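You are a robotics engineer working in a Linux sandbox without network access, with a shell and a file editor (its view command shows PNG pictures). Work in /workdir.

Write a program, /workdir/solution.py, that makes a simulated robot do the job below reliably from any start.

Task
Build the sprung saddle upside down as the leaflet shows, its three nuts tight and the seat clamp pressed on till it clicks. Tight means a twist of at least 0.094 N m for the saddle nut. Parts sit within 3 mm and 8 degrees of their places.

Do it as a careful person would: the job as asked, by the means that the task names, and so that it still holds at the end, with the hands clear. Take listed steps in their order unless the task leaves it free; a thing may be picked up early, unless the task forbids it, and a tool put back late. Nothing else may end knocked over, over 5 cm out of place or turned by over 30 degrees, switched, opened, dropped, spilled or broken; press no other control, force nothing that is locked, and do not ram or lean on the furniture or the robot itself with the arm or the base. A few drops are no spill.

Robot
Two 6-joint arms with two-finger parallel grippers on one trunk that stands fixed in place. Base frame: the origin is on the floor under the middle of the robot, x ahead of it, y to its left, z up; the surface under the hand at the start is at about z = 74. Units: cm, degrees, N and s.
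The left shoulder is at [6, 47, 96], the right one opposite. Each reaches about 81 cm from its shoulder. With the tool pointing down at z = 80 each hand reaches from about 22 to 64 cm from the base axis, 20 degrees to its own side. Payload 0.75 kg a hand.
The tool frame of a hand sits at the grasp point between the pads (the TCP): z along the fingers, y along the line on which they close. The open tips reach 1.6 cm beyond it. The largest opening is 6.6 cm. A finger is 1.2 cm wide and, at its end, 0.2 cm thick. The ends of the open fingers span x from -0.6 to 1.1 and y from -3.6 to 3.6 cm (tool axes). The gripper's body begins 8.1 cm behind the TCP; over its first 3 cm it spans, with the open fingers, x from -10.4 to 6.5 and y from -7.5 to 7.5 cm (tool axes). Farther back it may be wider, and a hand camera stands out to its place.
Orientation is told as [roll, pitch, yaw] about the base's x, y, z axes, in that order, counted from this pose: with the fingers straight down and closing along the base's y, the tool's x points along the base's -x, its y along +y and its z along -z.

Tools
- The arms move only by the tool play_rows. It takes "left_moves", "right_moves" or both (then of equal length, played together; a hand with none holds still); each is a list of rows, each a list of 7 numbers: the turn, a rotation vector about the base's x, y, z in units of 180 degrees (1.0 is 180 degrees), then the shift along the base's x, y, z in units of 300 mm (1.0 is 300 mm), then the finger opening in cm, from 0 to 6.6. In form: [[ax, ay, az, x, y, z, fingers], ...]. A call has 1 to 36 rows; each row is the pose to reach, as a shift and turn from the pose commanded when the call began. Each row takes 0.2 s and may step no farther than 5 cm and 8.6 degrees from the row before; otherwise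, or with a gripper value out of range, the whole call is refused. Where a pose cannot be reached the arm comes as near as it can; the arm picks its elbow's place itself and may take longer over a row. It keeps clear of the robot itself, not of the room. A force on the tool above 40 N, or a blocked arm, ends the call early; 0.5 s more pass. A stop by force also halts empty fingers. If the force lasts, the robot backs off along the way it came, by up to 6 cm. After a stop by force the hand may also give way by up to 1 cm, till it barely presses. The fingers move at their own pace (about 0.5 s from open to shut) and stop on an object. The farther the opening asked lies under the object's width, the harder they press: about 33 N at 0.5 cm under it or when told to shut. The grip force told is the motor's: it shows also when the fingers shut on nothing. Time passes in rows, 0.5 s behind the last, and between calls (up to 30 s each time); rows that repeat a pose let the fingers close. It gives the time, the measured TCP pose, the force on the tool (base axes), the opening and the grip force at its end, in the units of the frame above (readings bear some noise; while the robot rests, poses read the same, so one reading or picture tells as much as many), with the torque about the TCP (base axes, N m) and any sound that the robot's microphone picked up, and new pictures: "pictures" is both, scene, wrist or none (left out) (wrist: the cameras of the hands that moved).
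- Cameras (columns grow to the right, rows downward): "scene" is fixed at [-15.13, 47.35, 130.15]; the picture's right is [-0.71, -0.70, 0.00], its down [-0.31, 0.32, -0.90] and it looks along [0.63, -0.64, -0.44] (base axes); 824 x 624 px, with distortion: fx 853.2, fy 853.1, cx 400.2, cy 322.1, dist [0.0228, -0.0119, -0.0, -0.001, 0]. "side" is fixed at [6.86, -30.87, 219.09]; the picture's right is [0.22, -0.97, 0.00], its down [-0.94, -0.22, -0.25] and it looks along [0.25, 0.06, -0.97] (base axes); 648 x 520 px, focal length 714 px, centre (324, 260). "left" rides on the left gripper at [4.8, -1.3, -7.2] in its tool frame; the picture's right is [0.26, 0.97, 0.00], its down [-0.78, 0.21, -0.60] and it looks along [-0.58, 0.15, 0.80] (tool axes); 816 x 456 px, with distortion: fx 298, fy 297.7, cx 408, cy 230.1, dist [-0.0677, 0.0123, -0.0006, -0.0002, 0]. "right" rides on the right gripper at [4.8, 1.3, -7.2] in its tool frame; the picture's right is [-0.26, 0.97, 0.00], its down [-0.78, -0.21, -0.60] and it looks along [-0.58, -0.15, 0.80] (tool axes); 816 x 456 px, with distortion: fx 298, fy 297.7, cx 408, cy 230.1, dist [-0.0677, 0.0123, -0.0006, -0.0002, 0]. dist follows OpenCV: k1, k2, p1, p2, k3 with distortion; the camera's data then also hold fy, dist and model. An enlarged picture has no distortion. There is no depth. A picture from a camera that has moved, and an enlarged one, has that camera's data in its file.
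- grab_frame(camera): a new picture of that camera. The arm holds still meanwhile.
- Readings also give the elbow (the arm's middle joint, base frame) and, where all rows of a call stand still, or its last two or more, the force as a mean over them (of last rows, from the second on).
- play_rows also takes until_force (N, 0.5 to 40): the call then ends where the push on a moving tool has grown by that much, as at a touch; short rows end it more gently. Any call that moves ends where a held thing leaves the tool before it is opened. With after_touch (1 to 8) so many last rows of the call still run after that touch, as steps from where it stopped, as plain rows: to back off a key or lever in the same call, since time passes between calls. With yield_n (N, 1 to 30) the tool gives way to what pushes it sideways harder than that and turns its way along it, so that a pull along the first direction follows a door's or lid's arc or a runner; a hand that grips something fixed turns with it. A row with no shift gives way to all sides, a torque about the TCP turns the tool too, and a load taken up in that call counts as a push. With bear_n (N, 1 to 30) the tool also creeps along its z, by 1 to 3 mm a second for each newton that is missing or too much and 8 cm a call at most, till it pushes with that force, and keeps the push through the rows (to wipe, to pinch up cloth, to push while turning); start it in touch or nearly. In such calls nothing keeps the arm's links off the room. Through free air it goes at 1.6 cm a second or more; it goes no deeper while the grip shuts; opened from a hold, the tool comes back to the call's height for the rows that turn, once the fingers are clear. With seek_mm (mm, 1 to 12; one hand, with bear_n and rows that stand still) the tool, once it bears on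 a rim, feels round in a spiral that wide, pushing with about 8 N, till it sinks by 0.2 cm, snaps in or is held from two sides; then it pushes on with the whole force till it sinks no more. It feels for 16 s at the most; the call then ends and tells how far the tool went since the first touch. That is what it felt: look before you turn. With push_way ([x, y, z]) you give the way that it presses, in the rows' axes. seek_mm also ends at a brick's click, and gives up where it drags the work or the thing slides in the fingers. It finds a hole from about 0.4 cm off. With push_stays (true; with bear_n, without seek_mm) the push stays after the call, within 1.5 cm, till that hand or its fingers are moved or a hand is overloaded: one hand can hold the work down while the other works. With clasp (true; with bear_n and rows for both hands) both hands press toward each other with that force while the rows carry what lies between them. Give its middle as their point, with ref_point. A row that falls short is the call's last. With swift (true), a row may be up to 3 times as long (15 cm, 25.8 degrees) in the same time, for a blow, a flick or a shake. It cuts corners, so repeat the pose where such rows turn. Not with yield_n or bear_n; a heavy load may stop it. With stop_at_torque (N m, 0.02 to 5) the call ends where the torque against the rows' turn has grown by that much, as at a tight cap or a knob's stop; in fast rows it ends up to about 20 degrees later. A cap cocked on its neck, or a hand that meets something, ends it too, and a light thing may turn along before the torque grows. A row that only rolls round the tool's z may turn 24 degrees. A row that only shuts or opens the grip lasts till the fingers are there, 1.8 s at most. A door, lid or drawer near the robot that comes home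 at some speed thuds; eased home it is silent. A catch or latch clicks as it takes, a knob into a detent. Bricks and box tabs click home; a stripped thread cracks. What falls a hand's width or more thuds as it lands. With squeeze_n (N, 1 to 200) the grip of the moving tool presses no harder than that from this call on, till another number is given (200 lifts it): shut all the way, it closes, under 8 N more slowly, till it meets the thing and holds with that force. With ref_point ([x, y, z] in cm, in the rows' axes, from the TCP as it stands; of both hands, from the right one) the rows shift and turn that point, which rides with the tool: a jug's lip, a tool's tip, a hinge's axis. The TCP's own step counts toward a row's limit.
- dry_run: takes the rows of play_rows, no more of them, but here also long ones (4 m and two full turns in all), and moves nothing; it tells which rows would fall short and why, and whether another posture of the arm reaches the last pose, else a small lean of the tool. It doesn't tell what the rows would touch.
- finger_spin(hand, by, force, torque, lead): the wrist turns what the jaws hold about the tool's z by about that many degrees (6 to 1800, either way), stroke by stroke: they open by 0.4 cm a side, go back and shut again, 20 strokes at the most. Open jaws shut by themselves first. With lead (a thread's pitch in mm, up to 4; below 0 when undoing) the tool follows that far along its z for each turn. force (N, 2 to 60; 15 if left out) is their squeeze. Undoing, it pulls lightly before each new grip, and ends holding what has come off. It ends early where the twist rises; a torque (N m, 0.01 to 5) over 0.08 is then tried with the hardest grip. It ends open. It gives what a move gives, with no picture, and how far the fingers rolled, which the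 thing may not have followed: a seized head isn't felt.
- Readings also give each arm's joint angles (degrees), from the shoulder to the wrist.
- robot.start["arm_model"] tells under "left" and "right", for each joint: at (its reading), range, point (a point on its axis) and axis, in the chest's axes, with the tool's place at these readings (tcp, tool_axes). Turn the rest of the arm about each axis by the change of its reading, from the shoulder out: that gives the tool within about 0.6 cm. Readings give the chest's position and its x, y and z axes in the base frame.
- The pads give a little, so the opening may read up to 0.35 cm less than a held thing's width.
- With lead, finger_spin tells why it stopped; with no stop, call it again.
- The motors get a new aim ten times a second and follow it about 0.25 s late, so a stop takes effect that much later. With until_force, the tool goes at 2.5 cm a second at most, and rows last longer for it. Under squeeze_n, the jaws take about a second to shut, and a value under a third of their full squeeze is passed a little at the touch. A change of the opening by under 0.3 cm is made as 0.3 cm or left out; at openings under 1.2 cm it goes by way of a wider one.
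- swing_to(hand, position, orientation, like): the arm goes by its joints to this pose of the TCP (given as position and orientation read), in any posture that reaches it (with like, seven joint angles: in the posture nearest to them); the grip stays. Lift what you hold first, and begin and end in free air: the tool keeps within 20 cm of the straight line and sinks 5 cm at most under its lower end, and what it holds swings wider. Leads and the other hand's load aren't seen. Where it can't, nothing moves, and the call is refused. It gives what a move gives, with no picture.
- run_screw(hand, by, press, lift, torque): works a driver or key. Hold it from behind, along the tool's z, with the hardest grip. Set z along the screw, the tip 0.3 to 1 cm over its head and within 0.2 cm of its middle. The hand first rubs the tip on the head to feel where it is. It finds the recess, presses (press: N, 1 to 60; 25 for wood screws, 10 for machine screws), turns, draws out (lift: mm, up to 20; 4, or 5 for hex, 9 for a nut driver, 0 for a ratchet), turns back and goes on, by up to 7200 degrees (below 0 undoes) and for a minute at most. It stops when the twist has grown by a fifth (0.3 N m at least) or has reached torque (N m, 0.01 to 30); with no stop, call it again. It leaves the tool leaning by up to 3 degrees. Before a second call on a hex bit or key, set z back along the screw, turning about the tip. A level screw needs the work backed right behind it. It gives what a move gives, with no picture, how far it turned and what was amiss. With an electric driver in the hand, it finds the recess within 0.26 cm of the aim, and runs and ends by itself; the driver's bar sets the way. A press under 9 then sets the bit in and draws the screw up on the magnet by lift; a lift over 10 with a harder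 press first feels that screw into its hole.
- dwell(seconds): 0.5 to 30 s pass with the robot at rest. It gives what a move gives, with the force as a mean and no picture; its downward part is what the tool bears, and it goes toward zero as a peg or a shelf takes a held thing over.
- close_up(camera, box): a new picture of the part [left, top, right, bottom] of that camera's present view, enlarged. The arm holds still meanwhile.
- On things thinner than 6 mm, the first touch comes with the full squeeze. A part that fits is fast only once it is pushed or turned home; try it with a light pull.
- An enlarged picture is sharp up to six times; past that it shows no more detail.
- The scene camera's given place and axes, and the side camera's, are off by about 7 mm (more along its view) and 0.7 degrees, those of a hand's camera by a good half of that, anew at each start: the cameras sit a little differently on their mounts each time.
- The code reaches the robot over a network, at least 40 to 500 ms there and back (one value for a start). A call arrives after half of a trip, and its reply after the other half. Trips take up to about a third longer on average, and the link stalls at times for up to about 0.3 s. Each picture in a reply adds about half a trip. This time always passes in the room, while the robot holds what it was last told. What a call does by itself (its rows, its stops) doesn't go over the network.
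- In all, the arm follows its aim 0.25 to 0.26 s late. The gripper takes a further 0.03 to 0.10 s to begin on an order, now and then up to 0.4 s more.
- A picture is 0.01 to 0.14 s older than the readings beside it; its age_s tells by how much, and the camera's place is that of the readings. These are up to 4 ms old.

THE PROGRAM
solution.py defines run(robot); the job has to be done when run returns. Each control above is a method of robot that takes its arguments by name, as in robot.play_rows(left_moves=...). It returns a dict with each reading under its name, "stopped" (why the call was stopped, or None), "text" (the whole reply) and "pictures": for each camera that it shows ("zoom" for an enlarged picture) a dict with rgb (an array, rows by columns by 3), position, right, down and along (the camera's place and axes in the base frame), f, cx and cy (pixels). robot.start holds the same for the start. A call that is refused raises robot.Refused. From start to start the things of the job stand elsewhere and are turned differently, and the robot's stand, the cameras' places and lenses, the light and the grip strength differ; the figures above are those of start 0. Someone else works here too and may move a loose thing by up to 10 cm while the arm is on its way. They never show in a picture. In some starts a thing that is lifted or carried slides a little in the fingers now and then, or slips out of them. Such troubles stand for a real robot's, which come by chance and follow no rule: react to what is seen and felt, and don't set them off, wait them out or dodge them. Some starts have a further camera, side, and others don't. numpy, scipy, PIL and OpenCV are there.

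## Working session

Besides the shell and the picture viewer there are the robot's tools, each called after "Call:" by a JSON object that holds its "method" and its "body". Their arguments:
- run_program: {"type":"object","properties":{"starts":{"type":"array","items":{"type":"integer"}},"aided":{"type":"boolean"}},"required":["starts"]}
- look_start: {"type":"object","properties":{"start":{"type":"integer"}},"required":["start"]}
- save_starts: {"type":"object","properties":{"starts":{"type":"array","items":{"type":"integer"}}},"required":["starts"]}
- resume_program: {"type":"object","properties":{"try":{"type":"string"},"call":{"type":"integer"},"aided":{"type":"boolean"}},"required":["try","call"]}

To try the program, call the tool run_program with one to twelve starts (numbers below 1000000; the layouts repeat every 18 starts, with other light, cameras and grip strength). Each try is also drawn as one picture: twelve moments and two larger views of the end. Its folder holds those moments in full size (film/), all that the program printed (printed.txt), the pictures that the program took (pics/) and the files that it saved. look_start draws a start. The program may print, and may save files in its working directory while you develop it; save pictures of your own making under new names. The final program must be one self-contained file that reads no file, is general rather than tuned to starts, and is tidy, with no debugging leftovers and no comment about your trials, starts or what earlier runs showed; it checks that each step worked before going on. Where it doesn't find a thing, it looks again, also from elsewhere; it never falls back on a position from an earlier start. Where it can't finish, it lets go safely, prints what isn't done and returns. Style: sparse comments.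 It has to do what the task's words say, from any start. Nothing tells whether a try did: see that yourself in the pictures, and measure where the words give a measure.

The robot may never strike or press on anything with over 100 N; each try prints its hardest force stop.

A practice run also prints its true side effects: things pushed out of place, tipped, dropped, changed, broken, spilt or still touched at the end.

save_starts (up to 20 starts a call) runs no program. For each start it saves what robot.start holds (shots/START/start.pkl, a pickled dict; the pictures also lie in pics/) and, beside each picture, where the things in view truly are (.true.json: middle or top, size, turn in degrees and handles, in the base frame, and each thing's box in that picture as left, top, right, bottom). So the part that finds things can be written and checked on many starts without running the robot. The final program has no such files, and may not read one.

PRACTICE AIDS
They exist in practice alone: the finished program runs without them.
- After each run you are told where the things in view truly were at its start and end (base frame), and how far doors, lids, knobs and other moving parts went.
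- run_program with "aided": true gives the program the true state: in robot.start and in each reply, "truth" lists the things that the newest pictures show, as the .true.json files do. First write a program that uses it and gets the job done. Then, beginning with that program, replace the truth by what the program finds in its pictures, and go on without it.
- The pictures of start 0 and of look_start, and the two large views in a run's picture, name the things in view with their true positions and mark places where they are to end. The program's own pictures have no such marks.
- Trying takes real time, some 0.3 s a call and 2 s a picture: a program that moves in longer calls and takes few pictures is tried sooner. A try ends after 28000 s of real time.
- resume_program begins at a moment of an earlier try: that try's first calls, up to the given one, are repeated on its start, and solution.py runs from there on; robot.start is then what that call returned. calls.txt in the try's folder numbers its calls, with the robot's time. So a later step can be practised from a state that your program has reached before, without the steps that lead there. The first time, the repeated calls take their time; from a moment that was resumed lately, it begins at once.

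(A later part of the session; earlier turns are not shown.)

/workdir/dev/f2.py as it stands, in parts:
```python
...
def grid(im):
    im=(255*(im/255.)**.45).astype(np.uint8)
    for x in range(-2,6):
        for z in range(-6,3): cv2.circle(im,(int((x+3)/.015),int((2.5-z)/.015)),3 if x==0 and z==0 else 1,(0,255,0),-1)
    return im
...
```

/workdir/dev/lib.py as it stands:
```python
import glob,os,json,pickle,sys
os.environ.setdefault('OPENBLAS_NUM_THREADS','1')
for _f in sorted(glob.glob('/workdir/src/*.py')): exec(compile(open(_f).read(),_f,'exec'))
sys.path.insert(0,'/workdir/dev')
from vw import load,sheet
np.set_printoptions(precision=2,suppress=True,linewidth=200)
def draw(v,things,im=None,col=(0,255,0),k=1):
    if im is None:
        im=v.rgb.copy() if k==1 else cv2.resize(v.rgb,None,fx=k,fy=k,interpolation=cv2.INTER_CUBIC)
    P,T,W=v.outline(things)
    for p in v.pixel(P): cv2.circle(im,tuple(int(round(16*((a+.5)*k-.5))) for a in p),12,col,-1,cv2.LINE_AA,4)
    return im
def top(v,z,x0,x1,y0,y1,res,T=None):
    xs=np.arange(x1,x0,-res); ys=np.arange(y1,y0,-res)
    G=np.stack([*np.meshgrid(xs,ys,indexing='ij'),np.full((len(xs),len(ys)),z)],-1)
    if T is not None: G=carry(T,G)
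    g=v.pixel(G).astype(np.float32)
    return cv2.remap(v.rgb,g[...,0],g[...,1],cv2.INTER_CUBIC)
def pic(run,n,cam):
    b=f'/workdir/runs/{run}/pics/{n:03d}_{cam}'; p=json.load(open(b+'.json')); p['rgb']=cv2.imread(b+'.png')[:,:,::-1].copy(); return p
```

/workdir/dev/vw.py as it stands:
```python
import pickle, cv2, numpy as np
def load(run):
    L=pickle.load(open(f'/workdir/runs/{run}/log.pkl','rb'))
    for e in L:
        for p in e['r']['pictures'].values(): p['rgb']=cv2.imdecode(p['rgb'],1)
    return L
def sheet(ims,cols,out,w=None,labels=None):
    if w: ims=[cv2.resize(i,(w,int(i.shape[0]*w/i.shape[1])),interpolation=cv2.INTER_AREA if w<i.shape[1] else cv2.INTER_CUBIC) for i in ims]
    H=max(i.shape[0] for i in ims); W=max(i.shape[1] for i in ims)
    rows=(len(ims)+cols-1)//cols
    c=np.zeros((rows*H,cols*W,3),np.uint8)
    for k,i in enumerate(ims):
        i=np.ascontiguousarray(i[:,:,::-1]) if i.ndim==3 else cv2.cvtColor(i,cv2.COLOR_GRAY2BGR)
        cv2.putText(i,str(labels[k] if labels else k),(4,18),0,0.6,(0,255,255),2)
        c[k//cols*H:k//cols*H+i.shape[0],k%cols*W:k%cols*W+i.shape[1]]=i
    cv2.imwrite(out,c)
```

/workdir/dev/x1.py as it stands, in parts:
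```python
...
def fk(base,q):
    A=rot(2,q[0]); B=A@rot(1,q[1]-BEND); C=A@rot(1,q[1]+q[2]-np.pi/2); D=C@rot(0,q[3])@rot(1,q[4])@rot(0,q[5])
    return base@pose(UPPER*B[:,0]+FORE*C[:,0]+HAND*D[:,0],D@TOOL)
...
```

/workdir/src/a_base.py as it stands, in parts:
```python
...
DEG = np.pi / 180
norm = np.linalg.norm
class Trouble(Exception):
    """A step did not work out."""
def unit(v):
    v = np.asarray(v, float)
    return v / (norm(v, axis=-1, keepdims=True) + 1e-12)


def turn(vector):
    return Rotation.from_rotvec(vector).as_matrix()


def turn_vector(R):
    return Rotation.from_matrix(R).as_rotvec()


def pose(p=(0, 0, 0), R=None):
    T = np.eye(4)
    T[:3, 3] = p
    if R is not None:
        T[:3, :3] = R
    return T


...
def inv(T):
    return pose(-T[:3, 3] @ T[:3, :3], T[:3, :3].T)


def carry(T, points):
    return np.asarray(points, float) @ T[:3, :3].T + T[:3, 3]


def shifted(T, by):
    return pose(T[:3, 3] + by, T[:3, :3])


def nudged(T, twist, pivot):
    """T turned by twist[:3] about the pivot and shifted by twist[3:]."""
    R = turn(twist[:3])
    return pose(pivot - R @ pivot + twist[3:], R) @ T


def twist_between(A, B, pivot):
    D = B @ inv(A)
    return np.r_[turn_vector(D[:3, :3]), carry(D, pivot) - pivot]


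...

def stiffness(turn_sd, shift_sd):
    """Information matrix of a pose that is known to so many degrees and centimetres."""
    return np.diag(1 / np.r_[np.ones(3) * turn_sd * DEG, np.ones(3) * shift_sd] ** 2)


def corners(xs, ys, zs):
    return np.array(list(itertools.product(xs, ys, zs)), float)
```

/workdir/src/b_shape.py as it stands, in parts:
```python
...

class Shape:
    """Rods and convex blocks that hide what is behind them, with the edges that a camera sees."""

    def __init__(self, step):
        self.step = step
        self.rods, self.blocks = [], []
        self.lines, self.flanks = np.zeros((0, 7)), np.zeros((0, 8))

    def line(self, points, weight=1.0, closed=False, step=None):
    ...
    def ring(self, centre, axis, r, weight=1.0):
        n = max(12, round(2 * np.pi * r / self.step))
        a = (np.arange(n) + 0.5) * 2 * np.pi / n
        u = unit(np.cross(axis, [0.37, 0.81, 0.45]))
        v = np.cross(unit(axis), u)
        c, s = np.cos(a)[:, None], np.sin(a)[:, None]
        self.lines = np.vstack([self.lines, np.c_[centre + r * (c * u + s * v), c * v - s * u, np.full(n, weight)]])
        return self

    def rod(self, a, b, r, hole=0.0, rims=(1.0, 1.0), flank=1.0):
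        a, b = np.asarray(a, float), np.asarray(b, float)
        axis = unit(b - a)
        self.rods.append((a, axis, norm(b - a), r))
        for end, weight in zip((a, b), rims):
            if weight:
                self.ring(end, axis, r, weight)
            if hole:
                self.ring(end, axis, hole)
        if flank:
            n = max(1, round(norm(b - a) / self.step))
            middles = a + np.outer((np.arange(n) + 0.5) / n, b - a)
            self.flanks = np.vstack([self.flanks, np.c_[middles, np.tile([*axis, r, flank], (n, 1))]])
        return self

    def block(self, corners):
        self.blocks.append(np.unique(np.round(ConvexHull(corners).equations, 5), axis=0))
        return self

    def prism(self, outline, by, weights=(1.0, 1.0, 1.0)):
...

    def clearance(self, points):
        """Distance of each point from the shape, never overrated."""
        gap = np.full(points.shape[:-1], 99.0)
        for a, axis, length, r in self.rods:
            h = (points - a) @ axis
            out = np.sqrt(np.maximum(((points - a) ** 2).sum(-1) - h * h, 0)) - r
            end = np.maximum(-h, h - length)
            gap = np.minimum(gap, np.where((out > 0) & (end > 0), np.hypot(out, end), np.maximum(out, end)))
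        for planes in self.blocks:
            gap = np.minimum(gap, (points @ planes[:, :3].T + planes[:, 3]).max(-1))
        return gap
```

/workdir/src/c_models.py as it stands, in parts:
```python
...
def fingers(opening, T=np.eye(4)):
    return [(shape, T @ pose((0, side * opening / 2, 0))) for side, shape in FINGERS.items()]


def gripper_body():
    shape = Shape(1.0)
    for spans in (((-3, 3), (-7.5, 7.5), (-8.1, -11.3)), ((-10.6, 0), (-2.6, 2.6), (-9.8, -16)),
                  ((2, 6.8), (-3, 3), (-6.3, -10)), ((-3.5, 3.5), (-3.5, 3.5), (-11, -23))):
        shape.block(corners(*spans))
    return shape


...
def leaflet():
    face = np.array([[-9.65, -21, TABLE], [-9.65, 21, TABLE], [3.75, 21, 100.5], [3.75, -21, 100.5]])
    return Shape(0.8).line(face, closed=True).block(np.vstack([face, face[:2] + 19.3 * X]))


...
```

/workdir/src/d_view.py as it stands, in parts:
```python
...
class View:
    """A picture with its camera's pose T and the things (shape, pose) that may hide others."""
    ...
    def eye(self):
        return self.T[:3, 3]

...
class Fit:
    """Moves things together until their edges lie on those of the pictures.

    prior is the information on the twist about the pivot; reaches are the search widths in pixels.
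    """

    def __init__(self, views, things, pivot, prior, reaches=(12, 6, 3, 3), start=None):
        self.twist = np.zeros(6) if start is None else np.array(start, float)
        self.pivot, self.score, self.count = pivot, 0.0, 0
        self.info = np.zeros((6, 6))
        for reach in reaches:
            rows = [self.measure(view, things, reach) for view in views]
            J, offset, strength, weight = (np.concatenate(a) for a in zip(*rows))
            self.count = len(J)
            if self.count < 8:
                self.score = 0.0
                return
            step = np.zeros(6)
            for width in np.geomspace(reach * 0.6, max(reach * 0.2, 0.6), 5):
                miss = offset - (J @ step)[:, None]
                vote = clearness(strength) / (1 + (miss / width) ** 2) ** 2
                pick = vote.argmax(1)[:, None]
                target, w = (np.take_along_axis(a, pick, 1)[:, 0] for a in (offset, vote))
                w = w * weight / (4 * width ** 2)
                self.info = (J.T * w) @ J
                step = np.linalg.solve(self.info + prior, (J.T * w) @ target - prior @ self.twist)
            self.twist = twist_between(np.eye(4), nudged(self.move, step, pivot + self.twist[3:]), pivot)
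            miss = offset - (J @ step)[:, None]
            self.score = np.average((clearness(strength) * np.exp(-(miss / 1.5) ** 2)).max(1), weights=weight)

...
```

```bash
cd /workdir; python - <<'EOF'
import re
s=open('src/a_base.py').read()
s=s.replace('''def stiffness(turn_sd, shift_sd):
    """Information matrix of a pose that is known to so many degrees and centimetres."""
    return np.diag(1 / np.r_[np.ones(3) * turn_sd * DEG, np.ones(3) * shift_sd] ** 2)
''','''def rates(f, n, pivot):
    """The twists about the pivot that small changes of the n arguments of the pose f cause."""
    rest = f(np.zeros(n))
    return np.array([twist_between(rest, f(1e-5 * e), pivot) for e in np.eye(n)]).T / 1e-5


def stiffness(turn_sd, shift_sd, axes=np.eye(3)):
    """Information matrix of a pose that is known to so many degrees and centimetres along the axes."""
    both = np.kron(np.eye(2), axes)
    return both / np.r_[np.ones(3) * turn_sd * DEG, np.ones(3) * shift_sd] ** 2 @ both.T
''')
s=s.replace('''def corners(xs, ys, zs):''','''def grid(xs, ys, zs):''')
open('src/a_base.py','w').write(s)
s=open('src/c_models.py').read()
s=s.replace('corners(','grid(').replace('(-7.5, 7.5), (-8.1, -11.3)','(-7.5, 7.5), (-7.2, -11)')
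s=s.replace('''    return Shape(0.8).line(face, closed=True).block(np.vstack([face, face[:2] + 19.3 * X]))
''','''    shape = Shape(0.8).line(face, closed=True)
    for low, high in itertools.pairwise(np.linspace(0, 1, 14)):
        front = np.vstack([face[:2] + u * (face[:1:-1] - face[:2]) for u in (low, high)])
        shape.block(np.vstack([front, front * [0, 1, 1] + 9.65 * X]))
    return shape
''')
open('src/c_models.py','w').write(s)
s=open('src/b_shape.py').read()
s=s.replace("self.rods, self.blocks = [], []","self.rods, self.blocks, self.hulls = [], [], []")
s=s.replace('''        n = max(12, round(2 * np.pi * r / self.step))
        a = (np.arange(n) + 0.5) * 2 * np.pi / n
        u = unit(np.cross(axis, [0.37, 0.81, 0.45]))
        v = np.cross(unit(axis), u)
        c, s = np.cos(a)[:, None], np.sin(a)[:, None]
        self.lines = np.vstack([self.lines, np.c_[centre + r * (c * u + s * v), c * v - s * u, np.full(n, weight)]])
''','''        out = spokes(axis, max(12, round(2 * np.pi * r / self.step)))
        self.lines = np.vstack([self.lines, np.c_[centre + r * out, np.cross(axis, out), np.full(len(out), weight)]])
''')
s=s.replace('''class Shape:''','''def spokes(axis, n):
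    a = (np.arange(n)[:, None] + 0.5) * 2 * np.pi / n
    u = unit(np.cross(axis, [0.37, 0.81, 0.45]))
    return np.cos(a) * u + np.sin(a) * np.cross(axis, u)


class Shape:''')
s=s.replace('''        self.rods.append((a, axis, norm(b - a), r))
''','''        self.rods.append((a, axis, norm(b - a), r))
        self.hulls.append(np.vstack([end + r * spokes(axis, 12) for end in (a, b)]))
''')
s=s.replace('''        self.blocks.append(np.unique(np.round(ConvexHull(corners).equations, 5), axis=0))
''','''        self.blocks.append(np.unique(np.round(ConvexHull(corners).equations, 5), axis=0))
        self.hulls.append(np.asarray(corners, float))
''')
s=s[:s.index('\n    def clearance')]
open('src/b_shape.py','w').write(s)
s=open('src/d_view.py').read()
s=s.replace('''    prior is the information on the twist about the pivot; reaches are the search widths in pixels.
''','''    sights are pairs of a view and things, prior is the information on the twist about the pivot,
    and reaches are the search widths in pixels.
''').replace("def __init__(self, views, things, pivot,","def __init__(self, sights, pivot,").replace("reach) for view in views]","reach) for view, things in sights]")
open('src/d_view.py','w').write(s)
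EOF
cat > src/e_arm.py <<'EOF'


# ---------------------------------------------------------------- arms

UPPER, FORE, HAND, BEND = 30.58, 30.0, 19.98, 78.77 * DEG
LOW, HIGH = np.radians([[-175, -104, 14, -175, -105, -175], [175, 70, 178, 175, 126, 175]])
TOOL_AXES = np.array([[0, 0, 1.0], [0, 1, 0], [-1, 0, 0]])
DOWN = np.diag([-1.0, 1, -1])
WIDE = 6.6


def about(k, a):
    R = np.zeros(np.shape(a) + (3, 3))
    i, j = (k + 1) % 3, (k + 2) % 3
    R[..., k, k] = 1
    R[..., i, i] = R[..., j, j] = np.cos(a)
    R[..., j, i], R[..., i, j] = np.sin(a), -np.sin(a)
    return R


def links(q):
    q = np.moveaxis(q, -1, 0)
    upper, fore = (about(2, q[0]) @ about(1, a) for a in (q[1] - BEND, q[1] + q[2] - np.pi / 2))
    return upper, fore, fore @ about(0, q[3]) @ about(1, q[4]) @ about(0, q[5])


def forward(q):
    upper, fore, wrist = links(q)
    T = np.tile(np.eye(4), q.shape[:-1] + (1, 1))
    T[..., :3, :3] = wrist @ TOOL_AXES
    T[..., :3, 3] = UPPER * upper[..., 0] + FORE * fore[..., 0] + HAND * wrist[..., 0]
    return T


def inverse(T):
    """Joint angles for tool poses in the shoulder's frame; the arm is straight where they are too far."""
    x, y, z = np.moveaxis(T[..., :3, 3] - HAND * T[..., :3, 2], -1, 0)
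    heading, rise, d = np.arctan2(y, x), np.arctan2(z, np.hypot(x, y)), np.sqrt(x * x + y * y + z * z)
    upper = rise + np.arccos(np.clip((UPPER ** 2 + d * d - FORE ** 2) / (2 * UPPER * d), -1, 1))
    fore = rise - np.arccos(np.clip((FORE ** 2 + d * d - UPPER ** 2) / (2 * FORE * d), -1, 1))
    M = about(1, fore) @ about(2, -heading) @ T[..., :3, :3] @ TOOL_AXES.T
    return np.stack([heading, BEND - upper, np.pi / 2 - fore - BEND + upper, np.arctan2(M[..., 1, 0], -M[..., 2, 0]),
                     np.arccos(np.clip(M[..., 0, 0], -1, 1)), np.arctan2(M[..., 0, 1], M[..., 0, 2])], -1)


def sag_and_friction(q):
    """How far the joints hang below their aim, and how far they trail it."""
    upper, fore, wrist = links(q)
    pitch = about(2, q[0])[:, 1]
    axes = np.array([Z, pitch, pitch, fore[:, 0], fore @ about(0, q[3])[:, 1], Z])
    moments = 0.84 * wrist[:, 0] + np.outer([0, 1, 1, 0, 0, 0], 4.15 * fore[:, 0]) + np.outer([0, 1, 0, 0, 0, 0], 6.74 * upper[:, 0])
    load = (np.cross(moments, -Z) * axes).sum(1)
    return (load * [0, 0.17, 0.1, 0.4, 0.3, 0] * DEG,
            (abs(load) * [0, 0.075, 0.06, 0, 0, 0] + [0.16, 0.5, 0.2, 0.19, 0.22, 0.21]) * DEG)


class Arm:
    """One arm, with a model of where its hand truly is. Pictures of the board keep that model right."""

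    SLACK = np.radians([0.03, 0.04, 0.05, 0.1, 0.1, 0.1]) ** 2

    def __init__(self, robot, side):
        self.robot, self.side, self.sign = robot, side, 1 if side == "left" else -1
        start, s = robot.start, self.sign
        self.shoulder = pose(start["chest position"], np.transpose(start["chest axes"])) @ pose((6, 47 * s, -0.02))
        self.drawn_mount = pose((4.83, -1.28 * s, -7.23), turn(turn_vector(np.column_stack(
            [(0.256 * s, 0.9667, 0), (-0.7756, 0.2056 * s, -0.5968), (-0.577, 0.1527 * s, 0.8024)]))))
        self.mount, self.base, self.flange = self.drawn_mount, self.shoulder, np.eye(4)
        self.offset, self.slack = np.zeros(6), np.zeros(6)
        spread = np.r_[np.radians([0.8, 0.8, 0.8, 3.5, 3.5, 3.5]), np.sqrt(self.SLACK),
                       np.radians([0.4, 0.4, 1]), [1, 1, 0.6], np.radians([0.4] * 3), [0.15] * 3]
        self.doubt = np.diag(spread ** 2)
        self.trim = np.zeros((2, 6))
        self.held, self.grip, self.asked, self.aim = None, None, WIDE, None
        self.read(start)

    # -- where the hand is

    def hand(self, q=None, change=np.zeros(24)):
        joints = (self.q if q is None else q) + self.offset + self.slack + change[:6] + change[6:12]
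        base, flange = (nudged(np.eye(4), twist, 0 * Z) for twist in (change[12:18], change[18:]))
        return self.base @ base @ forward(joints) @ self.flange @ flange

    def joints(self, T):
        return inverse(inv(self.base) @ T @ inv(self.flange)) - self.offset - self.slack

    def read(self, reply):
        told = {key[len(self.side) + 1:]: value for key, value in reply.items() if key.startswith(self.side + "_")}
        q = np.radians(told["joint angles"])[[0, 1, 3, 4, 5, 6]] * np.where([1, 0, 0, 1, 0, 1], -self.sign, 1)
        T = pose(told["position"], Rotation.from_euler("xyz", told["orientation"], degrees=True).as_matrix() @ DOWN)
        J = rates(lambda d: self.shoulder @ forward(q + d), 6, T[:3, 3])
        weight = stiffness(1, 0.13)
        miss = twist_between(self.shoulder @ forward(q), T, T[:3, 3])
        self.q = q + np.linalg.solve(J.T @ weight @ J + np.eye(6) / DEG ** 2, J.T @ weight @ miss)
        self.opening, self.reply = told["opening"], reply

    def view(self, box=None):
        """A new picture, placed by the model."""
        if box is None:
            view = View(self.robot.grab_frame(camera=self.side)["pictures"][self.side])
        else:
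            view = View(self.robot.close_up(camera=self.side, box=[int(b) for b in box])["pictures"]["zoom"])
        self.q = inverse(inv(self.shoulder) @ view.T @ inv(self.drawn_mount))
        self.place(view)
        return view

    def place(self, view):
        hand = self.hand()
        view.T, view.screens = hand @ self.mount, fingers(self.opening, hand)
        if self.held:
            view.screens.append((self.held.kind.shape, hand @ self.grip))

    def sensitivity(self, pivot):
        """How the model's errors show as a twist about the pivot, and how well that twist is known."""
        H = rates(lambda change: self.hand(change=change), 24, pivot)
        return H, np.linalg.inv(H @ self.doubt @ H.T + np.linalg.inv(stiffness(0.04, 0.01)))

    def correct(self, fit, H, prior):
        gain = self.doubt @ H.T
        change = -gain @ prior @ fit.twist
        self.doubt = self.doubt - gain @ (prior - prior @ np.linalg.solve(prior + fit.info, prior)) @ gain.T
        self.offset, self.slack = self.offset + change[:6], self.slack + change[6:12]
        self.base = self.base @ nudged(np.eye(4), change[12:18], 0 * Z)
        self.flange = self.flange @ nudged(np.eye(4), change[18:], 0 * Z)

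    def forget(self, travel):
        keep = np.ones(24)
        keep[6:12] = np.exp(-travel / (30 * DEG))
        self.slack = self.slack * keep[6]
        self.doubt = self.doubt * np.outer(keep, keep)
        self.doubt[6:12, 6:12] += np.diag(self.SLACK) * (1 - keep[6] ** 2)

    # -- moving

    def lead(self, q, way):
        """The aim under which the joints come to q when they run that way (0: at rest)."""
        sag, friction = sag_and_friction(q)
        return q - sag + way * friction + self.trim[0] * (1 - way) / 2 + self.trim[1] * (1 + way) / 2

    def rebase(self):
        """Makes the commanded pose a known one. Needs a little room round the hand."""
        self.trim[:] = 0
        self.aim = self.lead(self.q, 0)
        T = self.shoulder @ forward(self.aim)
        angles = Rotation.from_matrix(T[:3, :3] @ DOWN).as_euler("xyz", degrees=True)
        self.read(self.robot.swing_to(hand=self.side, position=T[:3, 3].tolist(), orientation=angles.tolist()))

    def play(self, aims, openings=None, **options):
        openings = np.broadcast_to(self.asked if openings is None else openings, len(aims))
        for first in range(0, len(aims), 36):
            part = slice(first, first + 36)
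            origin, *poses = self.shoulder @ forward(np.vstack([self.aim, *aims[part]]))
            rows = [np.r_[turn_vector(T[:3, :3] @ origin[:3, :3].T) / np.pi, (T - origin)[:3, 3] / 30, opening].tolist()
                    for T, opening in zip(poses, openings[part])]
            before = self.q
            self.read(self.robot.play_rows(**{self.side + "_moves": rows}, **options))
            self.aim, self.asked = aims[part][-1], float(openings[part][-1])
            self.forget(norm(self.q - before))
            if self.reply["stopped"]:
                self.aim = self.lead(self.q, 0)
                raise Trouble(f"the {self.side} arm was stopped: {self.reply['stopped']}")

    def follow(self, path, speed=17.0, learn=True, opening=None):
        """Runs along a path of joint angles, leading each joint by its friction, and comes to rest."""
        path = np.vstack([self.q, path])
        path = np.vstack([np.linspace(a, b, 4, endpoint=False) for a, b in itertools.pairwise(path)] + [path[-1]])
        poses = forward(path)
        effort = [max(norm((b - a)[:3, 3]) / (speed / 5), norm((b - a)[:3, :3]) / 2 ** 0.5 / (min(speed, 7) * DEG))
                  for a, b in itertools.pairwise(poses)]
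        done = np.r_[0, np.cumsum(effort)]
        at = np.linspace(0, done[-1], int(done[-1]) + 2)
        path = np.stack([np.interp(at, done, column) for column in path.T], 1)
        steps = np.diff(path, axis=0)
        ways = np.where(abs(steps) > 1e-5, np.sign(steps), 0)
        aims = [self.lead(path[0], 0.8 * ways[0])] + [self.lead(q, way) for q, way in zip(path[1:], ways)]
        self.play(paced([self.aim] + aims + [aims[-1], self.lead(path[-1], 0)]), opening)
        if learn:
            miss = np.clip(path[-1] - self.q, -0.5 * DEG, 0.5 * DEG)
            self.trim += miss * [ways[-1] < 0, ways[-1] > 0]

    def glide(self, T, speed=4.0, **options):
        """Moves the hand along a straight line."""
        start = self.hand()
        twist = twist_between(start, T, start[:3, 3])
        path = self.joints(np.array([nudged(start, u * twist, start[:3, 3]) for u in np.linspace(0, 1, 7)[1:]]))
        path = np.unwrap(np.vstack([self.q, path]), axis=0)[1:]
        if (path < LOW + 2 * DEG).any() or (path > HIGH - 2 * DEG).any():
            raise Trouble(f"the {self.side} arm cannot reach")
        self.follow(path, speed, **options)

    def trim_wrist(self, point, target):
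        """Brings a point of the hand over the target with the two light wrist joints alone."""
        now = carry(self.hand(), point)
        J = rates(lambda d: self.hand(self.q + np.r_[0, 0, 0, d, 0]), 2, now)[3:5]
        self.follow(self.q + np.r_[0, 0, 0, np.linalg.solve(J.T @ J + 4 * np.eye(2), J.T @ (target - now)[:2]), 0], 4)

    def set_fingers(self, opening, **options):
        self.play([self.aim] * 2, opening, **options)


def paced(aims):
    """The aims after the first, with more between those that lie too far apart for one row."""
    rows = []
    for a, b in itertools.pairwise(aims):
        change = forward(b) - forward(a)
        n = int(max(norm(change[:3, 3]) / 4.7, norm(change[:3, :3]) / 2 ** 0.5 / (8.2 * DEG))) + 1
        rows += list(np.linspace(a, b, n + 1)[1:])
    return rows
EOF
cat > dev/rec.py <<'EOF'
import pickle,time
class Rec:
    """dev only: logs every call"""
    def __init__(s,robot):
        s._r=robot; s.start=robot.start; s.Refused=robot.Refused; s._f=open('calls.pkl','wb'); s.n=0; s.t=0; s.truth=robot.start.get('truth')
        pickle.dump(('start',{},{k:v for k,v in robot.start.items() if k!='pictures'}),s._f)
    def __getattr__(s,name):
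        f=getattr(s._r,name)
        def g(**k):
            r=f(**k); s.n+=1; s.t=r.get('t',s.t); s.truth=r.get('truth') or s.truth
            pickle.dump((name,k,{a:b for a,b in r.items() if a!='pictures'}),s._f); s._f.flush(); return r
        return g
def calls(run):
    f=open(f'/workdir/runs/{run}/calls.pkl','rb'); out=[]
    while True:
        try: out.append(pickle.load(f))
        except EOFError: return out
EOF
cat > solution.py <<'EOF'
import sys; sys.path.insert(0,'/workdir/dev')
from lib import *
from rec import Rec
def run(robot):
    robot=Rec(robot); rng=np.random.default_rng(int(abs(robot.start['left_position'][0])*100)); L=[]
    f=open('log.txt','w')
    A=Arm(robot,'right'); A.rebase()
    B=Arm(robot,'left'); B.rebase(); B.follow(B.joints(pose((28,42,104),DOWN)))
    play=A.play
    def logged(aims,*a,**k):
        q0=A.q; a0=A.aim; play(aims,*a,**k); L.append(dict(q0=q0,a0=a0,aims=np.array(aims),q=A.q,t=robot.t,F=A.reply['right_ft_force']))
    A.play=logged
    for d,lean in((42,0),(52,0),(57,0),(62,20),(65,22),(66,35),(48,25),(58,15)):
        az=rng.uniform(.5,.9); out=np.array([np.cos(az),np.sin(az),0]); p=np.array([6,-47,92])+d*out
        if p[0]>50: az=np.arccos(44/d); out=np.array([np.cos(az),np.sin(az),0]); p=np.array([6,-47,92])+d*out
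        R=turn(np.cross(out,Z)*lean*DEG)@turn(Z*(az+rng.choice([0,.7,-.7])))@DOWN
        T=pose(p,R); q=A.joints(shifted(T,3*Z))
        if q[2]<25*DEG: print('far',d,lean,file=f); continue
        print('pose',d,lean,(q/DEG).round(),file=f)
        def err(T,tag): e=twist_between(T,A.hand(),T[:3,3]); print('  ',tag,(e[3:]*10).round(2),(e[:3]/DEG).round(1),A.reply['right_ft_force'],round(robot.t,1),file=f,flush=True)
        try:
            A.follow(q); err(shifted(T,3*Z),'transit')
            for h in(1.5,.7,.3):
                A.glide(shifted(T,h*Z)); err(shifted(T,h*Z),f'h{h}')
            for k in range(2):
                A.trim_wrist(0*Z,p); err(shifted(T,.3*Z),'wrist')
            A.play([A.aim]*8); err(shifted(T,.3*Z),'wait')
            for h in(0,-.4,-1.5):
                T2=pose(p+h*Z,A.hand()[:3,:3]); A.glide(T2,2); err(T2,f'h{h}')
            for k in range(3):
                T2=shifted(T2,rng.normal(0,.1,3)); A.glide(T2); err(T2,'small')
            A.glide(shifted(T,3*Z)); err(shifted(T,3*Z),'up')
        except Trouble as e: print(e,file=f); A.rebase()
    pickle.dump(L,open('moves.pkl','wb'))
EOF
python -c "
import sys; sys.path.insert(0,'dev')
from lib import *
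import x1
q=np.random.rand(5,6)*.8+.3
print(abs(inverse(forward(q))-q).max(), abs(forward(q[0])-x1.fk(np.eye(4),q[0])).max())
print(np.array(sag_and_friction(q[0]))/DEG)
r=pickle.load(open('shots/3/start.pkl','rb'))
class R: start=r
for h in('left','right'):
    A=Arm(R,h); v=View(r['pictures'][h]); print(A.q/DEG, (inverse(inv(A.shoulder)@v.T@inv(A.drawn_mount))-A.q)/DEG)
"
```

```text
2.55351295663786e-15 0.0
[[ 0.    1.75  0.48 -0.13  0.17  0.  ]
 [ 0.16  1.27  0.49  0.19  0.22  0.21]]
[-22.99 -13.53 105.38  -0.02  88.65 -22.84] [ 0.01  0.11 -0.17  0.09  0.12 -0.07]
[ 58.03  47.77  31.57   0.08 101.42  57.82] [ 0.07 -0.12  0.27 -0.03 -0.14  0.08]
```

Call:
{"method": "run_program", "body": {"starts": [0,3]}}

```text
start 0: the program ran to its end; ended at 221 s after 115 calls; force stops 0; side effects: none; picture: runs/007_start0/film.png
truly, at the start (base frame, cm): spring cushion middle [56.8, 17.6, 74.4], turned 20.0 degrees; coil spring middle [37.9, 12.9, 76.5], turned 81.0 degrees; saddle washer middle [41.0, 7.0, 75.8], turned -90.0 degrees; spring cushion middle [46.1, -0.2, 75.3], turned 178.0 degrees; coil spring middle [53.6, -2.2, 77.4], turned -112.0 degrees; saddle washer middle [41.0, 1.5, 75.8], turned -90.0 degrees; nose spacer middle [29.6, 1.1, 76.4], turned 64.0 degrees; rail frame middle [43.1, -55.3, 75.2], turned -15.0 degrees; saddle nut middle [34.0, 7.0, 76.0], turned -90.0 degrees; saddle nut middle [34.0, 1.5, 76.0], turned -90.0 degrees; saddle nut middle [34.0, -4.0, 76.0], turned -90.0 degrees; seat clamp middle [38.4, -37.5, 76.3], turned 100.0 degrees; saddle top middle [44.1, -21.0, 80.5], turned -90.0 degrees; saddle board middle [44.5, -22.0, 76.4], turned -90.0 degrees
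truly, at the end (base frame, cm): spring cushion middle [56.8, 17.6, 74.4], turned 20.0 degrees; coil spring middle [37.9, 12.9, 76.5], turned 81.0 degrees; saddle washer middle [41.0, 7.0, 75.8], turned -90.0 degrees; spring cushion middle [46.1, -0.2, 75.3], turned 178.0 degrees; coil spring middle [53.6, -2.2, 77.4], turned -112.0 degrees; saddle washer middle [41.0, 1.5, 75.8], turned -90.0 degrees; nose spacer middle [29.6, 1.1, 76.4], turned 64.0 degrees; rail frame middle [43.1, -55.3, 75.2], turned -15.0 degrees; saddle nut middle [34.0, 7.0, 76.0], turned -90.0 degrees; saddle nut middle [34.0, 1.5, 76.0], turned -90.0 degrees; saddle nut middle [34.0, -4.0, 76.0], turned -90.0 degrees; seat clamp middle [38.4, -37.5, 76.3], turned 100.0 degrees; saddle top middle [44.1, -21.0, 80.5], turned -90.0 degrees; saddle board middle [44.5, -22.0, 76.4], turned -90.0 degrees; saddle leaflet middle [75.2, -13.7, 87.3], turned -82.0 degrees

start 3: the program ran to its end; ended at 172 s after 101 calls; force stops 0; side effects: none; picture: runs/007_start3/film.png
truly, at the start (base frame, cm): spring cushion middle [39.7, 32.3, 74.4], turned 131.0 degrees; coil spring middle [55.3, 33.3, 76.5], turned -68.0 degrees; saddle washer middle [41.0, 22.0, 75.8], turned -90.0 degrees; spring cushion middle [50.4, 11.5, 75.3], turned 103.0 degrees; coil spring middle [56.1, 8.9, 77.4], turned 86.0 degrees; saddle washer middle [41.0, 16.5, 75.8], turned -90.0 degrees; nose spacer middle [27.5, 19.1, 75.0], turned -90.0 degrees; rail frame middle [41.2, -35.9, 75.4], turned -118.0 degrees; saddle nut middle [34.0, 22.0, 76.0], turned -90.0 degrees; saddle nut middle [34.0, 16.5, 76.0], turned -90.0 degrees; saddle nut middle [34.0, 11.0, 76.0], turned -90.0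 degrees; seat clamp middle [32.1, -20.6, 76.3], turned 29.0 degrees; saddle top middle [44.1, -6.0, 80.5], turned -90.0 degrees; saddle board middle [44.5, -7.0, 76.4], turned -90.0 degrees; saddle leaflet middle [74.3, 0.4, 87.3], turned -98.0 degrees
truly, at the end (base frame, cm): spring cushion middle [39.7, 32.3, 74.4], turned 131.0 degrees; coil spring middle [55.3, 33.3, 76.5], turned -68.0 degrees; saddle washer middle [41.0, 22.0, 75.8], turned -90.0 degrees; spring cushion middle [50.4, 11.5, 75.3], turned 103.0 degrees; coil spring middle [56.1, 8.9, 77.4], turned 86.0 degrees; saddle washer middle [41.0, 16.5, 75.8], turned -90.0 degrees; nose spacer middle [27.5, 19.1, 75.0], turned -90.0 degrees; rail frame middle [41.2, -35.9, 75.4], turned -118.0 degrees; saddle nut middle [34.0, 22.0, 76.0], turned -90.0 degrees; saddle nut middle [34.0, 16.5, 76.0], turned -90.0 degrees; saddle nut middle [34.0, 11.0, 76.0], turned -90.0 degrees; seat clamp middle [32.1, -20.6, 76.3], turned 29.0 degrees; saddle top middle [44.1, -6.0, 80.5], turned -90.0 degrees; saddle board middle [44.5, -7.0, 76.4], turned -90.0 degrees; saddle leaflet middle [74.3, 0.4, 87.3], turned -98.0 degrees
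```

```bash
cd /workdir; cut -c1-100 runs/007_start3/log.txt | head -60; echo; cut -c1-100 runs/007_start0/log.txt | sed -n 15,60p
```

```text
pose 42 0 [ 43.  14.  92.   0.  73. -40.]
   transit [ 0.39  1.19 -2.01] [-0.1 -0.1 -0.3] [3.0, 3.3, 0.9] 7.2
   h1.5 [-0.44 -0.41  1.58] [-0.1  0.2  0.2] [-0.9, -0.8, -0.4] 8.8
   h0.7 [-0.65  0.77 -0.01] [ 0.1 -0.1  0.2] [-0.1, -0.1, -0.2] 10.4
   h0.3 [-0.25 -1.23 -0.52] [-0.1  0.2 -0.2] [-2.3, -1.2, -1.6] 11.9
   wrist [ 0.67  0.48 -0.51] [ 0.4  0.  -0.3] [0.1, 0.3, -0.5] 13.3
   wrist [ 0.66  0.37 -0.51] [ 0.4 -0.  -0.3] [2.5, 0.8, -0.2] 14.7
   wait [ 0.66  0.18 -0.42] [ 0.4 -0.  -0.3] [1.9, 2.3, 0.0] 16.9
   h0 [-0.62 -1.01 -0.  ] [-0.1  0.2 -0. ] [-0.7, -1.1, -2.5] 18.4
   h-0.4 [ 0.07  0.41 -0.61] [ 0.1 -0.1 -0.1] [1.4, 1.7, -0.9] 20.0
   h-1.5 [-0.02 -0.41  0.48] [-0.1  0.1 -0.1] [0.3, -0.1, -0.9] 21.8
   small [ 0.6   0.26 -1.62] [-0.1  0.  -0.1] [0.2, 1.0, -1.1] 23.2
   small [0.4  0.75 1.83] [ 0.3 -0.2  0.4] [2.1, 2.9, 0.0] 24.6
   small [ 0.01 -0.45 -0.07] [-0.1  0.1 -0. ] [0.9, 0.8, -0.9] 26.0
   up [-0.41 -0.92 -1.02] [-0.   0.2 -0.3] [-2.1, -1.9, -2.8] 28.5
pose 52 0 [46. 35. 59.  0. 86. -0.]
   transit [ 0.69 -0.71  5.47] [ 0.2 -0.4  0.1] [-4.7, -5.6, -2.7] 31.0
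   h1.5 [-1.18 -0.29 -1.4 ] [-0.3 -0.   0.2] [-4.6, -5.6, -3.0] 32.8
   h0.7 [-0.19  1.4   0.2 ] [-0.1  0.1  0. ] [-4.7, -5.1, -2.3] 34.2
   h0.3 [ 1.11  1.61 -0.21] [ 0.2 -0.2  0. ] [4.4, 4.0, 1.0] 35.7
   wrist [ 0.13  0.15 -0.21] [-0.   0.2 -0.1] [-1.2, -1.0, -1.2] 37.1
   wrist [ 0.42 -0.28 -0.11] [-0.   0.2 -0.1] [1.7, 2.7, -0.5] 38.5
   wait [ 0.4  -0.3  -0.11] [-0.   0.2 -0.1] [1.8, 1.4, -0.4] 40.7
   h0 [ 0.43 -0.48 -1.9 ] [-0.3  0.1  0. ] [-1.5, -1.6, -1.9] 42.1
   h-0.4 [-0.   -1.08 -0.9 ] [-0.1  0.  -0. ] [-4.0, -4.1, -2.9] 43.6
   h-1.5 [-0.59 -0.18  2.59] [-0.1 -0.1  0. ] [-4.9, -5.2, -1.9] 45.4
   small [ 0.29 -0.79 -1.3 ] [ 0.   0.1 -0. ] [-1.2, -3.0, -1.2] 46.9
   small [ 0.77 -0.4   0.88] [-0.  -0.1  0.1] [2.0, 1.7, 0.0] 48.3
   small [0.53 0.81 0.13] [ 0.2 -0.1 -0.4] [1.0, 0.0, -1.2] 49.8
   up [-0.1   0.11 -0.81] [-0.  -0.1  0. ] [6.6, 5.8, 2.0] 52.2
pose 57 0 [ 44.  53.  26.   0. 101.   0.]
   transit [-0.98  0.48  1.38] [ 0.1 -0.1  0.1] [2.9, 2.6, 1.2] 53.8
   h1.5 [ 0.23 -0.9   0.59] [ 0.2 -0.  -0. ] [0.9, 0.4, -0.1] 55.6
   h0.7 [ 0.66 -0.49 -3.91] [-0.4  0.4  0. ] [7.9, 7.8, 1.4] 57.2
   h0.3 [-0.47  0.1  -3.31] [-0.2  0.2  0.1] [0.2, -1.0, -1.1] 58.7
   wrist [ 0.37  1.03 -0.41] [ 0.1 -0.1  0.1] [8.1, 6.9, 2.3] 60.1
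   wrist [0.45 1.11 2.59] [ 0.2 -0.2  0.1] [3.9, 4.1, 1.3] 61.5
   wait [0.44 1.   2.58] [ 0.1 -0.3  0.1] [3.1, 2.9, 0.5] 63.7
   h0 [ 0.86  0.71 -3.41] [-0.2 -0.1  0. ] [5.8, 5.7, 0.1] 65.3
   h-0.4 [0.62 0.18 0.9 ] [ 0.  -0.1 -0. ] [7.5, 7.6, 2.0] 66.8
   h-1.5 [ 0.06 -0.49 -0.61] [-0.  -0.1  0. ] [8.8, 7.3, 1.5] 68.6
   small [ 0.23 -0.31  1.46] [ 0.1 -0.2  0.1] [5.5, 5.7, 0.3] 70.0
   small [-0.4  -0.37  2.91] [ 0.  -0.  -0.2] [-0.7, 0.3, -0.8] 71.4
   small [-0.51  0.07  2.25] [ 0.3 -0.1  0. ] [-5.8, -5.8, -1.9] 72.8
   up [-0.17 -0.1  -1.42] [-0.2  0.1  0. ] [-3.4, -3.7, -3.2] 75.2
pose 62 20 [45. 44. 45. -0. 71. 40.]
   transit [-0.22 -0.23 -2.8 ] [-0.1  0.2  0.1] [-3.7, -3.5, -3.1] 77.9
   h1.5 [-2.03  0.25 -2.41] [-0.2  0.2  0.1] [-3.4, -3.0, -2.6] 79.5
   h0.7 [1.59 0.39 2.89] [ 0.3 -0.1  0. ] [-3.0, -2.0, -2.1] 80.9
   h0.3 [ 1.59 -0.93  2.5 ] [-0.  -0.2  0. ] [-4.0, -5.2, -2.1] 82.3
   wrist [1.48 0.27 4.6 ] [ 0.3 -0.2  0. ] [-2.8, -3.2, -1.1] 83.7
   wrist [1.69 1.68 8.6 ] [ 0.7 -0.2  0. ] [5.6, 5.5, 1.8] 85.2
   wait [1.6  1.59 8.3 ] [ 0.7 -0.2  0. ] [4.3, 4.0, 1.4] 87.4
   h0 [0.28 1.17 1.19] [ 0.3  0.1 -0. ] [2.1, 2.4, 0.0] 89.2
   h-0.4 [ 0.09 -0.21 -0.41] [ 0.1  0.1 -0.1] [-5.0, -4.5, -2.0] 90.8
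   h-1.5 [-0.42  0.66 -1.2 ] [-0.1  0.2  0. ] [-0.1, 0.5, -0.8] 92.7
   small [-0.66  0.06 -3.06] [-0.1  0.1 -0. ] [-2.9, -1.7, -2.7] 94.1
   small [1.27 1.37 2.22] [ 0.3 -0.5 -0. ] [6.9, 6.8, 0.8] 95.5
   small [ 0.46 -0.98 -0.45] [ 0.1 -0.  -0. ] [-0.7, -1.3, -1.5] 97.1
   up [-1.41 -0.02  2.48] [ 0.2  0.1 -0.1] [0.7, 0.6, -0.1] 99.6

   up [1.73 1.27 0.9 ] [ 0.3 -0.3 -0.1] [3.1, 2.3, 0.4] 32.0
pose 52 0 [49. 35. 59.  0. 86. 40.]
   transit [-0.91 -0.66 -0.1 ] [-0.1  0.   0.1] [-2.8, -2.9, -2.0] 34.6
   h1.5 [ 0.2   0.17 -4.  ] [-0.3  0.4 -0. ] [2.8, 2.9, -0.1] 36.5
   h0.7 [-0.22 -0.27  0.09] [-0.2 -0.1 -0. ] [4.4, 4.9, 1.0] 38.1
   h0.3 [-0.91 -0.36 -0.51] [-0.1 -0.  -0. ] [-3.6, -3.2, -2.3] 39.7
   wrist [-0.11  0.05  0.2 ] [-0.  -0.3  0.1] [-0.2, -0.1, 0.8] 41.4
   wrist [0.1  0.28 0.71] [ 0.  -0.3  0.1] [-0.1, -0.1, -0.6] 43.0
   wait [0.19 0.45 1.2 ] [ 0.1 -0.4  0.1] [0.6, 0.8, -0.4] 45.4
   h0 [0.3  0.77 1.41] [ 0.2 -0.   0. ] [-0.6, 0.3, 0.3] 47.4
   h-0.4 [ 0.7   0.38 -1.6 ] [0. 0. 0.] [-1.7, -0.5, -0.8] 49.2
   h-1.5 [-0.53 -0.05  1.2 ] [ 0.2 -0.  -0. ] [-3.8, -3.0, -2.8] 51.2
   small [-0.14  0.59  2.38] [ 0.1 -0.   0. ] [-2.0, -3.6, -1.6] 52.9
   small [-0.07  0.43  1.76] [ 0.1 -0.1 -0. ] [1.4, 0.7, 0.1] 54.5
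   small [ 1.07 -0.4   0.53] [ 0.2 -0.  -0. ] [3.5, 4.2, 1.7] 56.2
   up [0.29 0.07 2.19] [ 0.2 -0.3 -0.1] [-0.4, -1.6, -1.3] 58.8
pose 57 0 [ 46.  53.  26.   0. 101.   0.]
   transit [-0.19  1.53  4.1 ] [ 0.4 -0.2 -0. ] [3.4, 3.0, 1.6] 61.6
   h1.5 [ 0.   -0.25 -2.6 ] [-0.1  0.2 -0. ] [-2.4, -2.8, -1.7] 63.6
   h0.7 [-0.39  0.37 -1.8 ] [-0.1  0.2 -0. ] [3.9, 3.4, 0.5] 65.2
   h0.3 [-0.17 -0.15  0.61] [ 0.   0.  -0.1] [5.6, 5.8, 0.9] 66.8
   wrist [0.99 0.62 2.6 ] [ 0.3 -0.3 -0.1] [1.3, 2.1, -0.6] 68.5
   wrist [0.88 0.52 2.51] [ 0.3 -0.3 -0.1] [4.6, 3.9, 0.5] 70.1
   wait [0.87 0.4  2.4 ] [ 0.2 -0.2 -0.1] [5.1, 4.4, 1.0] 72.5
   h0 [-0.51 -0.18 -3.9 ] [-0.3  0.2  0. ] [8.1, 8.3, 1.9] 74.6
   h-0.4 [ 0.3  -0.87  0.8 ] [-0.1  0.1 -0.1] [-4.6, -5.0, -2.3] 76.2
   h-1.5 [0.89 0.62 1.59] [ 0.1 -0.2 -0. ] [3.2, 4.2, 1.4] 78.2
   small [ 0.06 -0.49 -1.85] [-0.2  0.  -0. ] [1.9, 1.5, -0.7] 79.8
   small [-0.4  -0.78 -0.91] [-0.2  0.  -0. ] [-3.3, -3.5, -3.6] 81.5
   small [-0.29  0.07 -0.24] [-0.   0.1  0.4] [-2.8, -3.2, -2.6] 83.1
   up [ 0.59 -0.07 -0.81] [-0.1  0.1  0.1] [-4.0, -4.1, -2.9] 85.7
pose 62 20 [45. 44. 45. -0. 71.  0.]
   transit [-0.98  1.2  -1.4 ] [-0.1  0.   0. ] [5.6, 6.2, 1.5] 87.8
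   h1.5 [0.39 0.78 3.5 ] [ 0.4 -0.5 -0.3] [4.4, 5.1, 1.2] 89.6
   h0.7 [ 1.01 -1.    4.59] [ 0.3 -0.2  0.1] [2.1, 1.3, -0.3] 91.4
   h0.3 [-0.07 -0.88  1.91] [ 0.2 -0.   0.1] [3.2, 2.8, 0.8] 93.3
   wrist [-0.39 -0.01  3.19] [0.4 0.1 0. ] [-5.3, -5.2, -1.9] 94.9
   wrist [ 0.03 -0.18  3.6 ] [ 0.3 -0.  -0. ] [-0.3, -0.4, -0.9] 96.5
   wait [ 0.01 -0.01  3.81] [ 0.4  0.  -0. ] [0.1, -0.1, -0.5] 99.0
   h0 [0.34 0.92 0.9 ] [ 0.1 -0.1  0. ] [4.5, 4.2, 1.6] 101.0
   h-0.4 [0.64 1.02 2.29] [ 0.4 -0.4 -0. ] [3.6, 4.3, 2.7] 102.8
   h-1.5 [-0.18  0.29 -1.5 ] [-0.1  0.1 -0. ] [-1.3, -0.7, -0.9] 105.1
   small [-0.24 -0.48 -5.84] [-0.3  0.1  0. ] [6.7, 7.3, 0.5] 106.7
   small [-0.63 -0.4  -0.77] [0.1 0.1 0.1] [0.1, -0.5, -0.6] 108.4
   small [-0.6  -0.17  2.39] [ 0.2  0.1 -0.4] [-4.5, -4.9, -1.4] 110.1
   up [0.61 0.5  2.4 ] [-0.1 -0.3 -0. ] [-5.7, -5.6, -2.9] 112.7
```

```bash
cd /workdir; cat > dev/m1.py <<'EOF'
from lib import *
from rec import calls
L=pickle.load(open('/workdir/runs/007_start3/moves.pkl','rb'))
C=[c for c in calls('007_start3') if c[0]=='play_rows' and 'right_moves' in c[1]]
print(len(L),len(C)); print(C[20][2]['text'])
for i in list(range(14,26))+list(range(42,54)):
    m=L[i]; r=C[i][2]; q=m['q']; p=forward(q)[:3,3]; J=rates(lambda d:forward(q+d),6,p)
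    tau=J[:3].T@r['right_wrist_torque']+J[3:].T@r['right_ft_force']/100
    print(i,'dq',(q-m['q0'])[:5]/DEG,'q-mov',(q-m['aims'][-2])[:5]/DEG,'q-end',(q-m['aims'][-1])[:5]/DEG,'tau',tau[:5])
EOF
python dev/m1.py
```

```text
98 98
t: 40.7
left_position: [28.01, 42.09, 104.11]
left_orientation: [0.1, -0.1, -0.2]
left_ft_force: [0.3, 0.0, 0.0]
left_mean force: [0.14, -0.05, -0.09]
left_wrist_torque: [0.0, -0.03, -0.02]
left_opening: 6.61
left_finger_force: 0.1
left_joint angles: [12.6, -25.3, 0.0, 118.3, -0.1, 87.0, 12.4]
left_elbow: [-1.21, 48.6, 125.7]
right_position: [42.09, -9.55, 92.29]
right_orientation: [0.1, 0.2, 46.0]
right_ft_force: [1.8, 1.4, -0.4]
right_mean force: [2.04, 2.31, -0.06]
right_wrist_torque: [0.05, -0.07, -0.03]
right_opening: 6.61
right_finger_force: 0.0
right_joint angles: [46.0, 35.9, 0.0, 62.8, 0.1, 81.5, 0.0]
right_elbow: [21.59, -30.91, 116.8]
right joints allow a turn about the tool's z of: [170.0, -170.0]
chest position: [-0.01, -0.01, 95.98]
chest axes: [[1.0, 0.0, 0.0], [0.0, 1.0, 0.0], [0.0, 0.0, 1.0]]
14 dq [  3.12  20.1  -33.47  -0.31  12.78] q-mov [-0.15 -0.08  0.76 -0.04 -0.11] q-end [-0.07  1.14  0.27 -0.11  0.13] tau [-0.26  1.26  2.23 -0.1   1.29]
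15 dq [ 0.18  0.76  2.87  0.01 -3.03] q-mov [-0.01 -0.14  0.38 -0.17 -0.05] q-end [ 0.09  1.32  0.75 -0.2  -0.14] tau [-0.28  1.55  2.4  -0.1   1.24]
16 dq [-0.03  0.67  0.06  0.2  -0.72] q-mov [ 0.17  0.23 -0.3  -0.15  0.46] q-end [ 0.14  1.71 -0.11 -0.08  0.43] tau [-0.06  1.25  2.17 -0.05  1.21]
17 dq [-0.08 -0.03  0.9  -0.01 -1.38] q-mov [ 0.2   3.03 -0.43 -0.03  0.24] q-end [ 0.11  1.73  0.01 -0.08 -0.04] tau [-0.23 -0.58 -1.59 -0.05 -1.02]
18 dq [-0.07 -0.03  0.06  0.09  0.43] q-mov [ 0.02  1.6   0.22  0.15 -0.23] q-end [ 0.02  1.6   0.22  0.09 -0.05] tau [0.06 0.53 0.59 0.06 0.16]
19 dq [-0.06 -0.02  0.01  0.    0.02] q-mov [ 0.04  1.61  0.17  0.15 -0.26] q-end [ 0.04  1.61  0.17  0.   -0.03] tau [ 0.29  0.09 -0.67  0.15 -0.68]
20 dq [ 0.   -0.02  0.04  0.   -0.03] q-mov [ 0.04  1.59  0.21  0.   -0.06] q-end [ 0.04  1.59  0.21  0.   -0.06] tau [-0.2   0.04 -0.52 -0.07 -0.54]
21 dq [ 0.02  0.4   0.23 -0.09 -0.33] q-mov [-0.05  0.54 -0.6  -0.09  0.4 ] q-end [ 0.06  1.94 -0.01 -0.09  0.15] tau [-0.04  0.92  0.94  0.07  0.27]
22 dq [-0.    0.01  0.57 -0.02 -0.51] q-mov [-0.12  0.45 -0.27 -0.02  0.23] q-end [ 0.    1.7   0.41 -0.02 -0.1 ] tau [0.03 1.6  2.13 0.06 0.98]
23 dq [ 0.15  0.37  0.8  -0.08 -1.18] q-mov [-0.06  0.21 -0.34 -0.08  0.54] q-end [ 0.1   1.5   0.17 -0.08  0.29] tau [-0.03  1.18  2.21 -0.02  1.24]
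24 dq [-0.28  0.41  0.24  0.19 -0.56] q-mov [ 0.07  0.25 -0.17 -0.04  0.4 ] q-end [-0.05  1.67  0.38  0.11  0.01] tau [-0.64  0.67  1.01 -0.22  0.47]
25 dq [ 0.03  0.17 -0.76 -0.2   0.47] q-mov [-0.11  0.25  0.58  0.06 -0.12] q-end [-0.05  1.65  0.12 -0.04  0.22] tau [-0.12 -0.01 -0.54 -0.04 -0.39]
42 dq [  1.22  -9.17  19.87   0.19 -30.76] q-mov [-0.15  3.01  0.6  -0.04 -0.43] q-end [-0.01  1.64  1.09  0.13 -0.32] tau [0.09 1.81 1.91 0.02 0.99]
43 dq [ 0.18 -0.08  2.9  -0.09 -2.68] q-mov [ 0.    0.16  1.06  0.21 -0.53] q-end [ 0.16  1.56  1.38  0.08 -0.29] tau [0.19 1.69 1.82 0.01 0.98]
44 dq [-0.29  0.24  0.22  0.2  -1.08] q-mov [ 0.03  0.24  0.42  0.16 -0.28] q-end [-0.05  1.66  0.51  0.28  0.01] tau [0.45 1.27 1.35 0.12 0.67]
45 dq [ 0.01 -0.06  0.91 -0.32 -0.7 ] q-mov [-0.12  2.95  0.21  0.08 -0.03] q-end [-0.11  1.57  0.55  0.05  0.13] tau [-0.55  1.37  1.96 -0.09  1.21]
46 dq [ 0.01  0.02 -0.4   0.27  0.19] q-mov [-0.04  1.62  0.33 -0.12  0.1 ] q-end [-0.04  1.62  0.33 -0.16  0.06] tau [-0.17  0.83  1.28 -0.11  0.88]
47 dq [ 0.   -0.   -0.69  0.26  0.4 ] q-mov [-0.05  1.59  0.04 -0.12  0.12] q-end [-0.05  1.59  0.04 -0.02  0.05] tau [-0.02 -1.13 -2.03 -0.05 -1.38]
48 dq [ 0.   -0.03  0.11  0.   -0.08] q-mov [-0.05  1.56  0.15 -0.02 -0.02] q-end [-0.05  1.56  0.15 -0.02 -0.02] tau [-0.11 -0.87 -1.53 -0.07 -1.03]
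49 dq [-0.01 -0.28  2.47  0.26 -2.31] q-mov [-0.06  3.11 -0.29  0.13  0.2 ] q-end [-0.06  1.76  0.22  0.22  0.28] tau [ 0.12  0.06 -0.49 -0.01 -0.41]
50 dq [-0.1  -0.17  1.38  0.09 -1.22] q-mov [-0.01  3.1  -0.18  0.18  0.11] q-end [-0.08  1.66  0.58  0.15  0.07] tau [0.21 1.61 2.28 0.09 1.47]
51 dq [ 0.08  0.69  0.93  0.04 -1.37] q-mov [-0.06  0.55 -0.59  0.22  0.46] q-end [-0.01  1.98  0.12  0.16  0.46] tau [0.25 0.57 0.31 0.05 0.09]
52 dq [-0.13 -0.44  0.79 -0.03 -0.52] q-mov [ 0.05  3.17 -0.16  0.17  0.04] q-end [ 0.02  1.9   0.75  0.1  -0.13] tau [0.48 1.71 1.6  0.1  0.66]
53 dq [-0.02 -0.25 -0.33 -0.11 -0.09] q-mov [ 0.11  3.11  1.06  0.   -0.23] q-end [ 0.05  1.8   0.37 -0.05 -0.27] tau [-0.01 -0.88 -2.37  0.04 -1.75]
```

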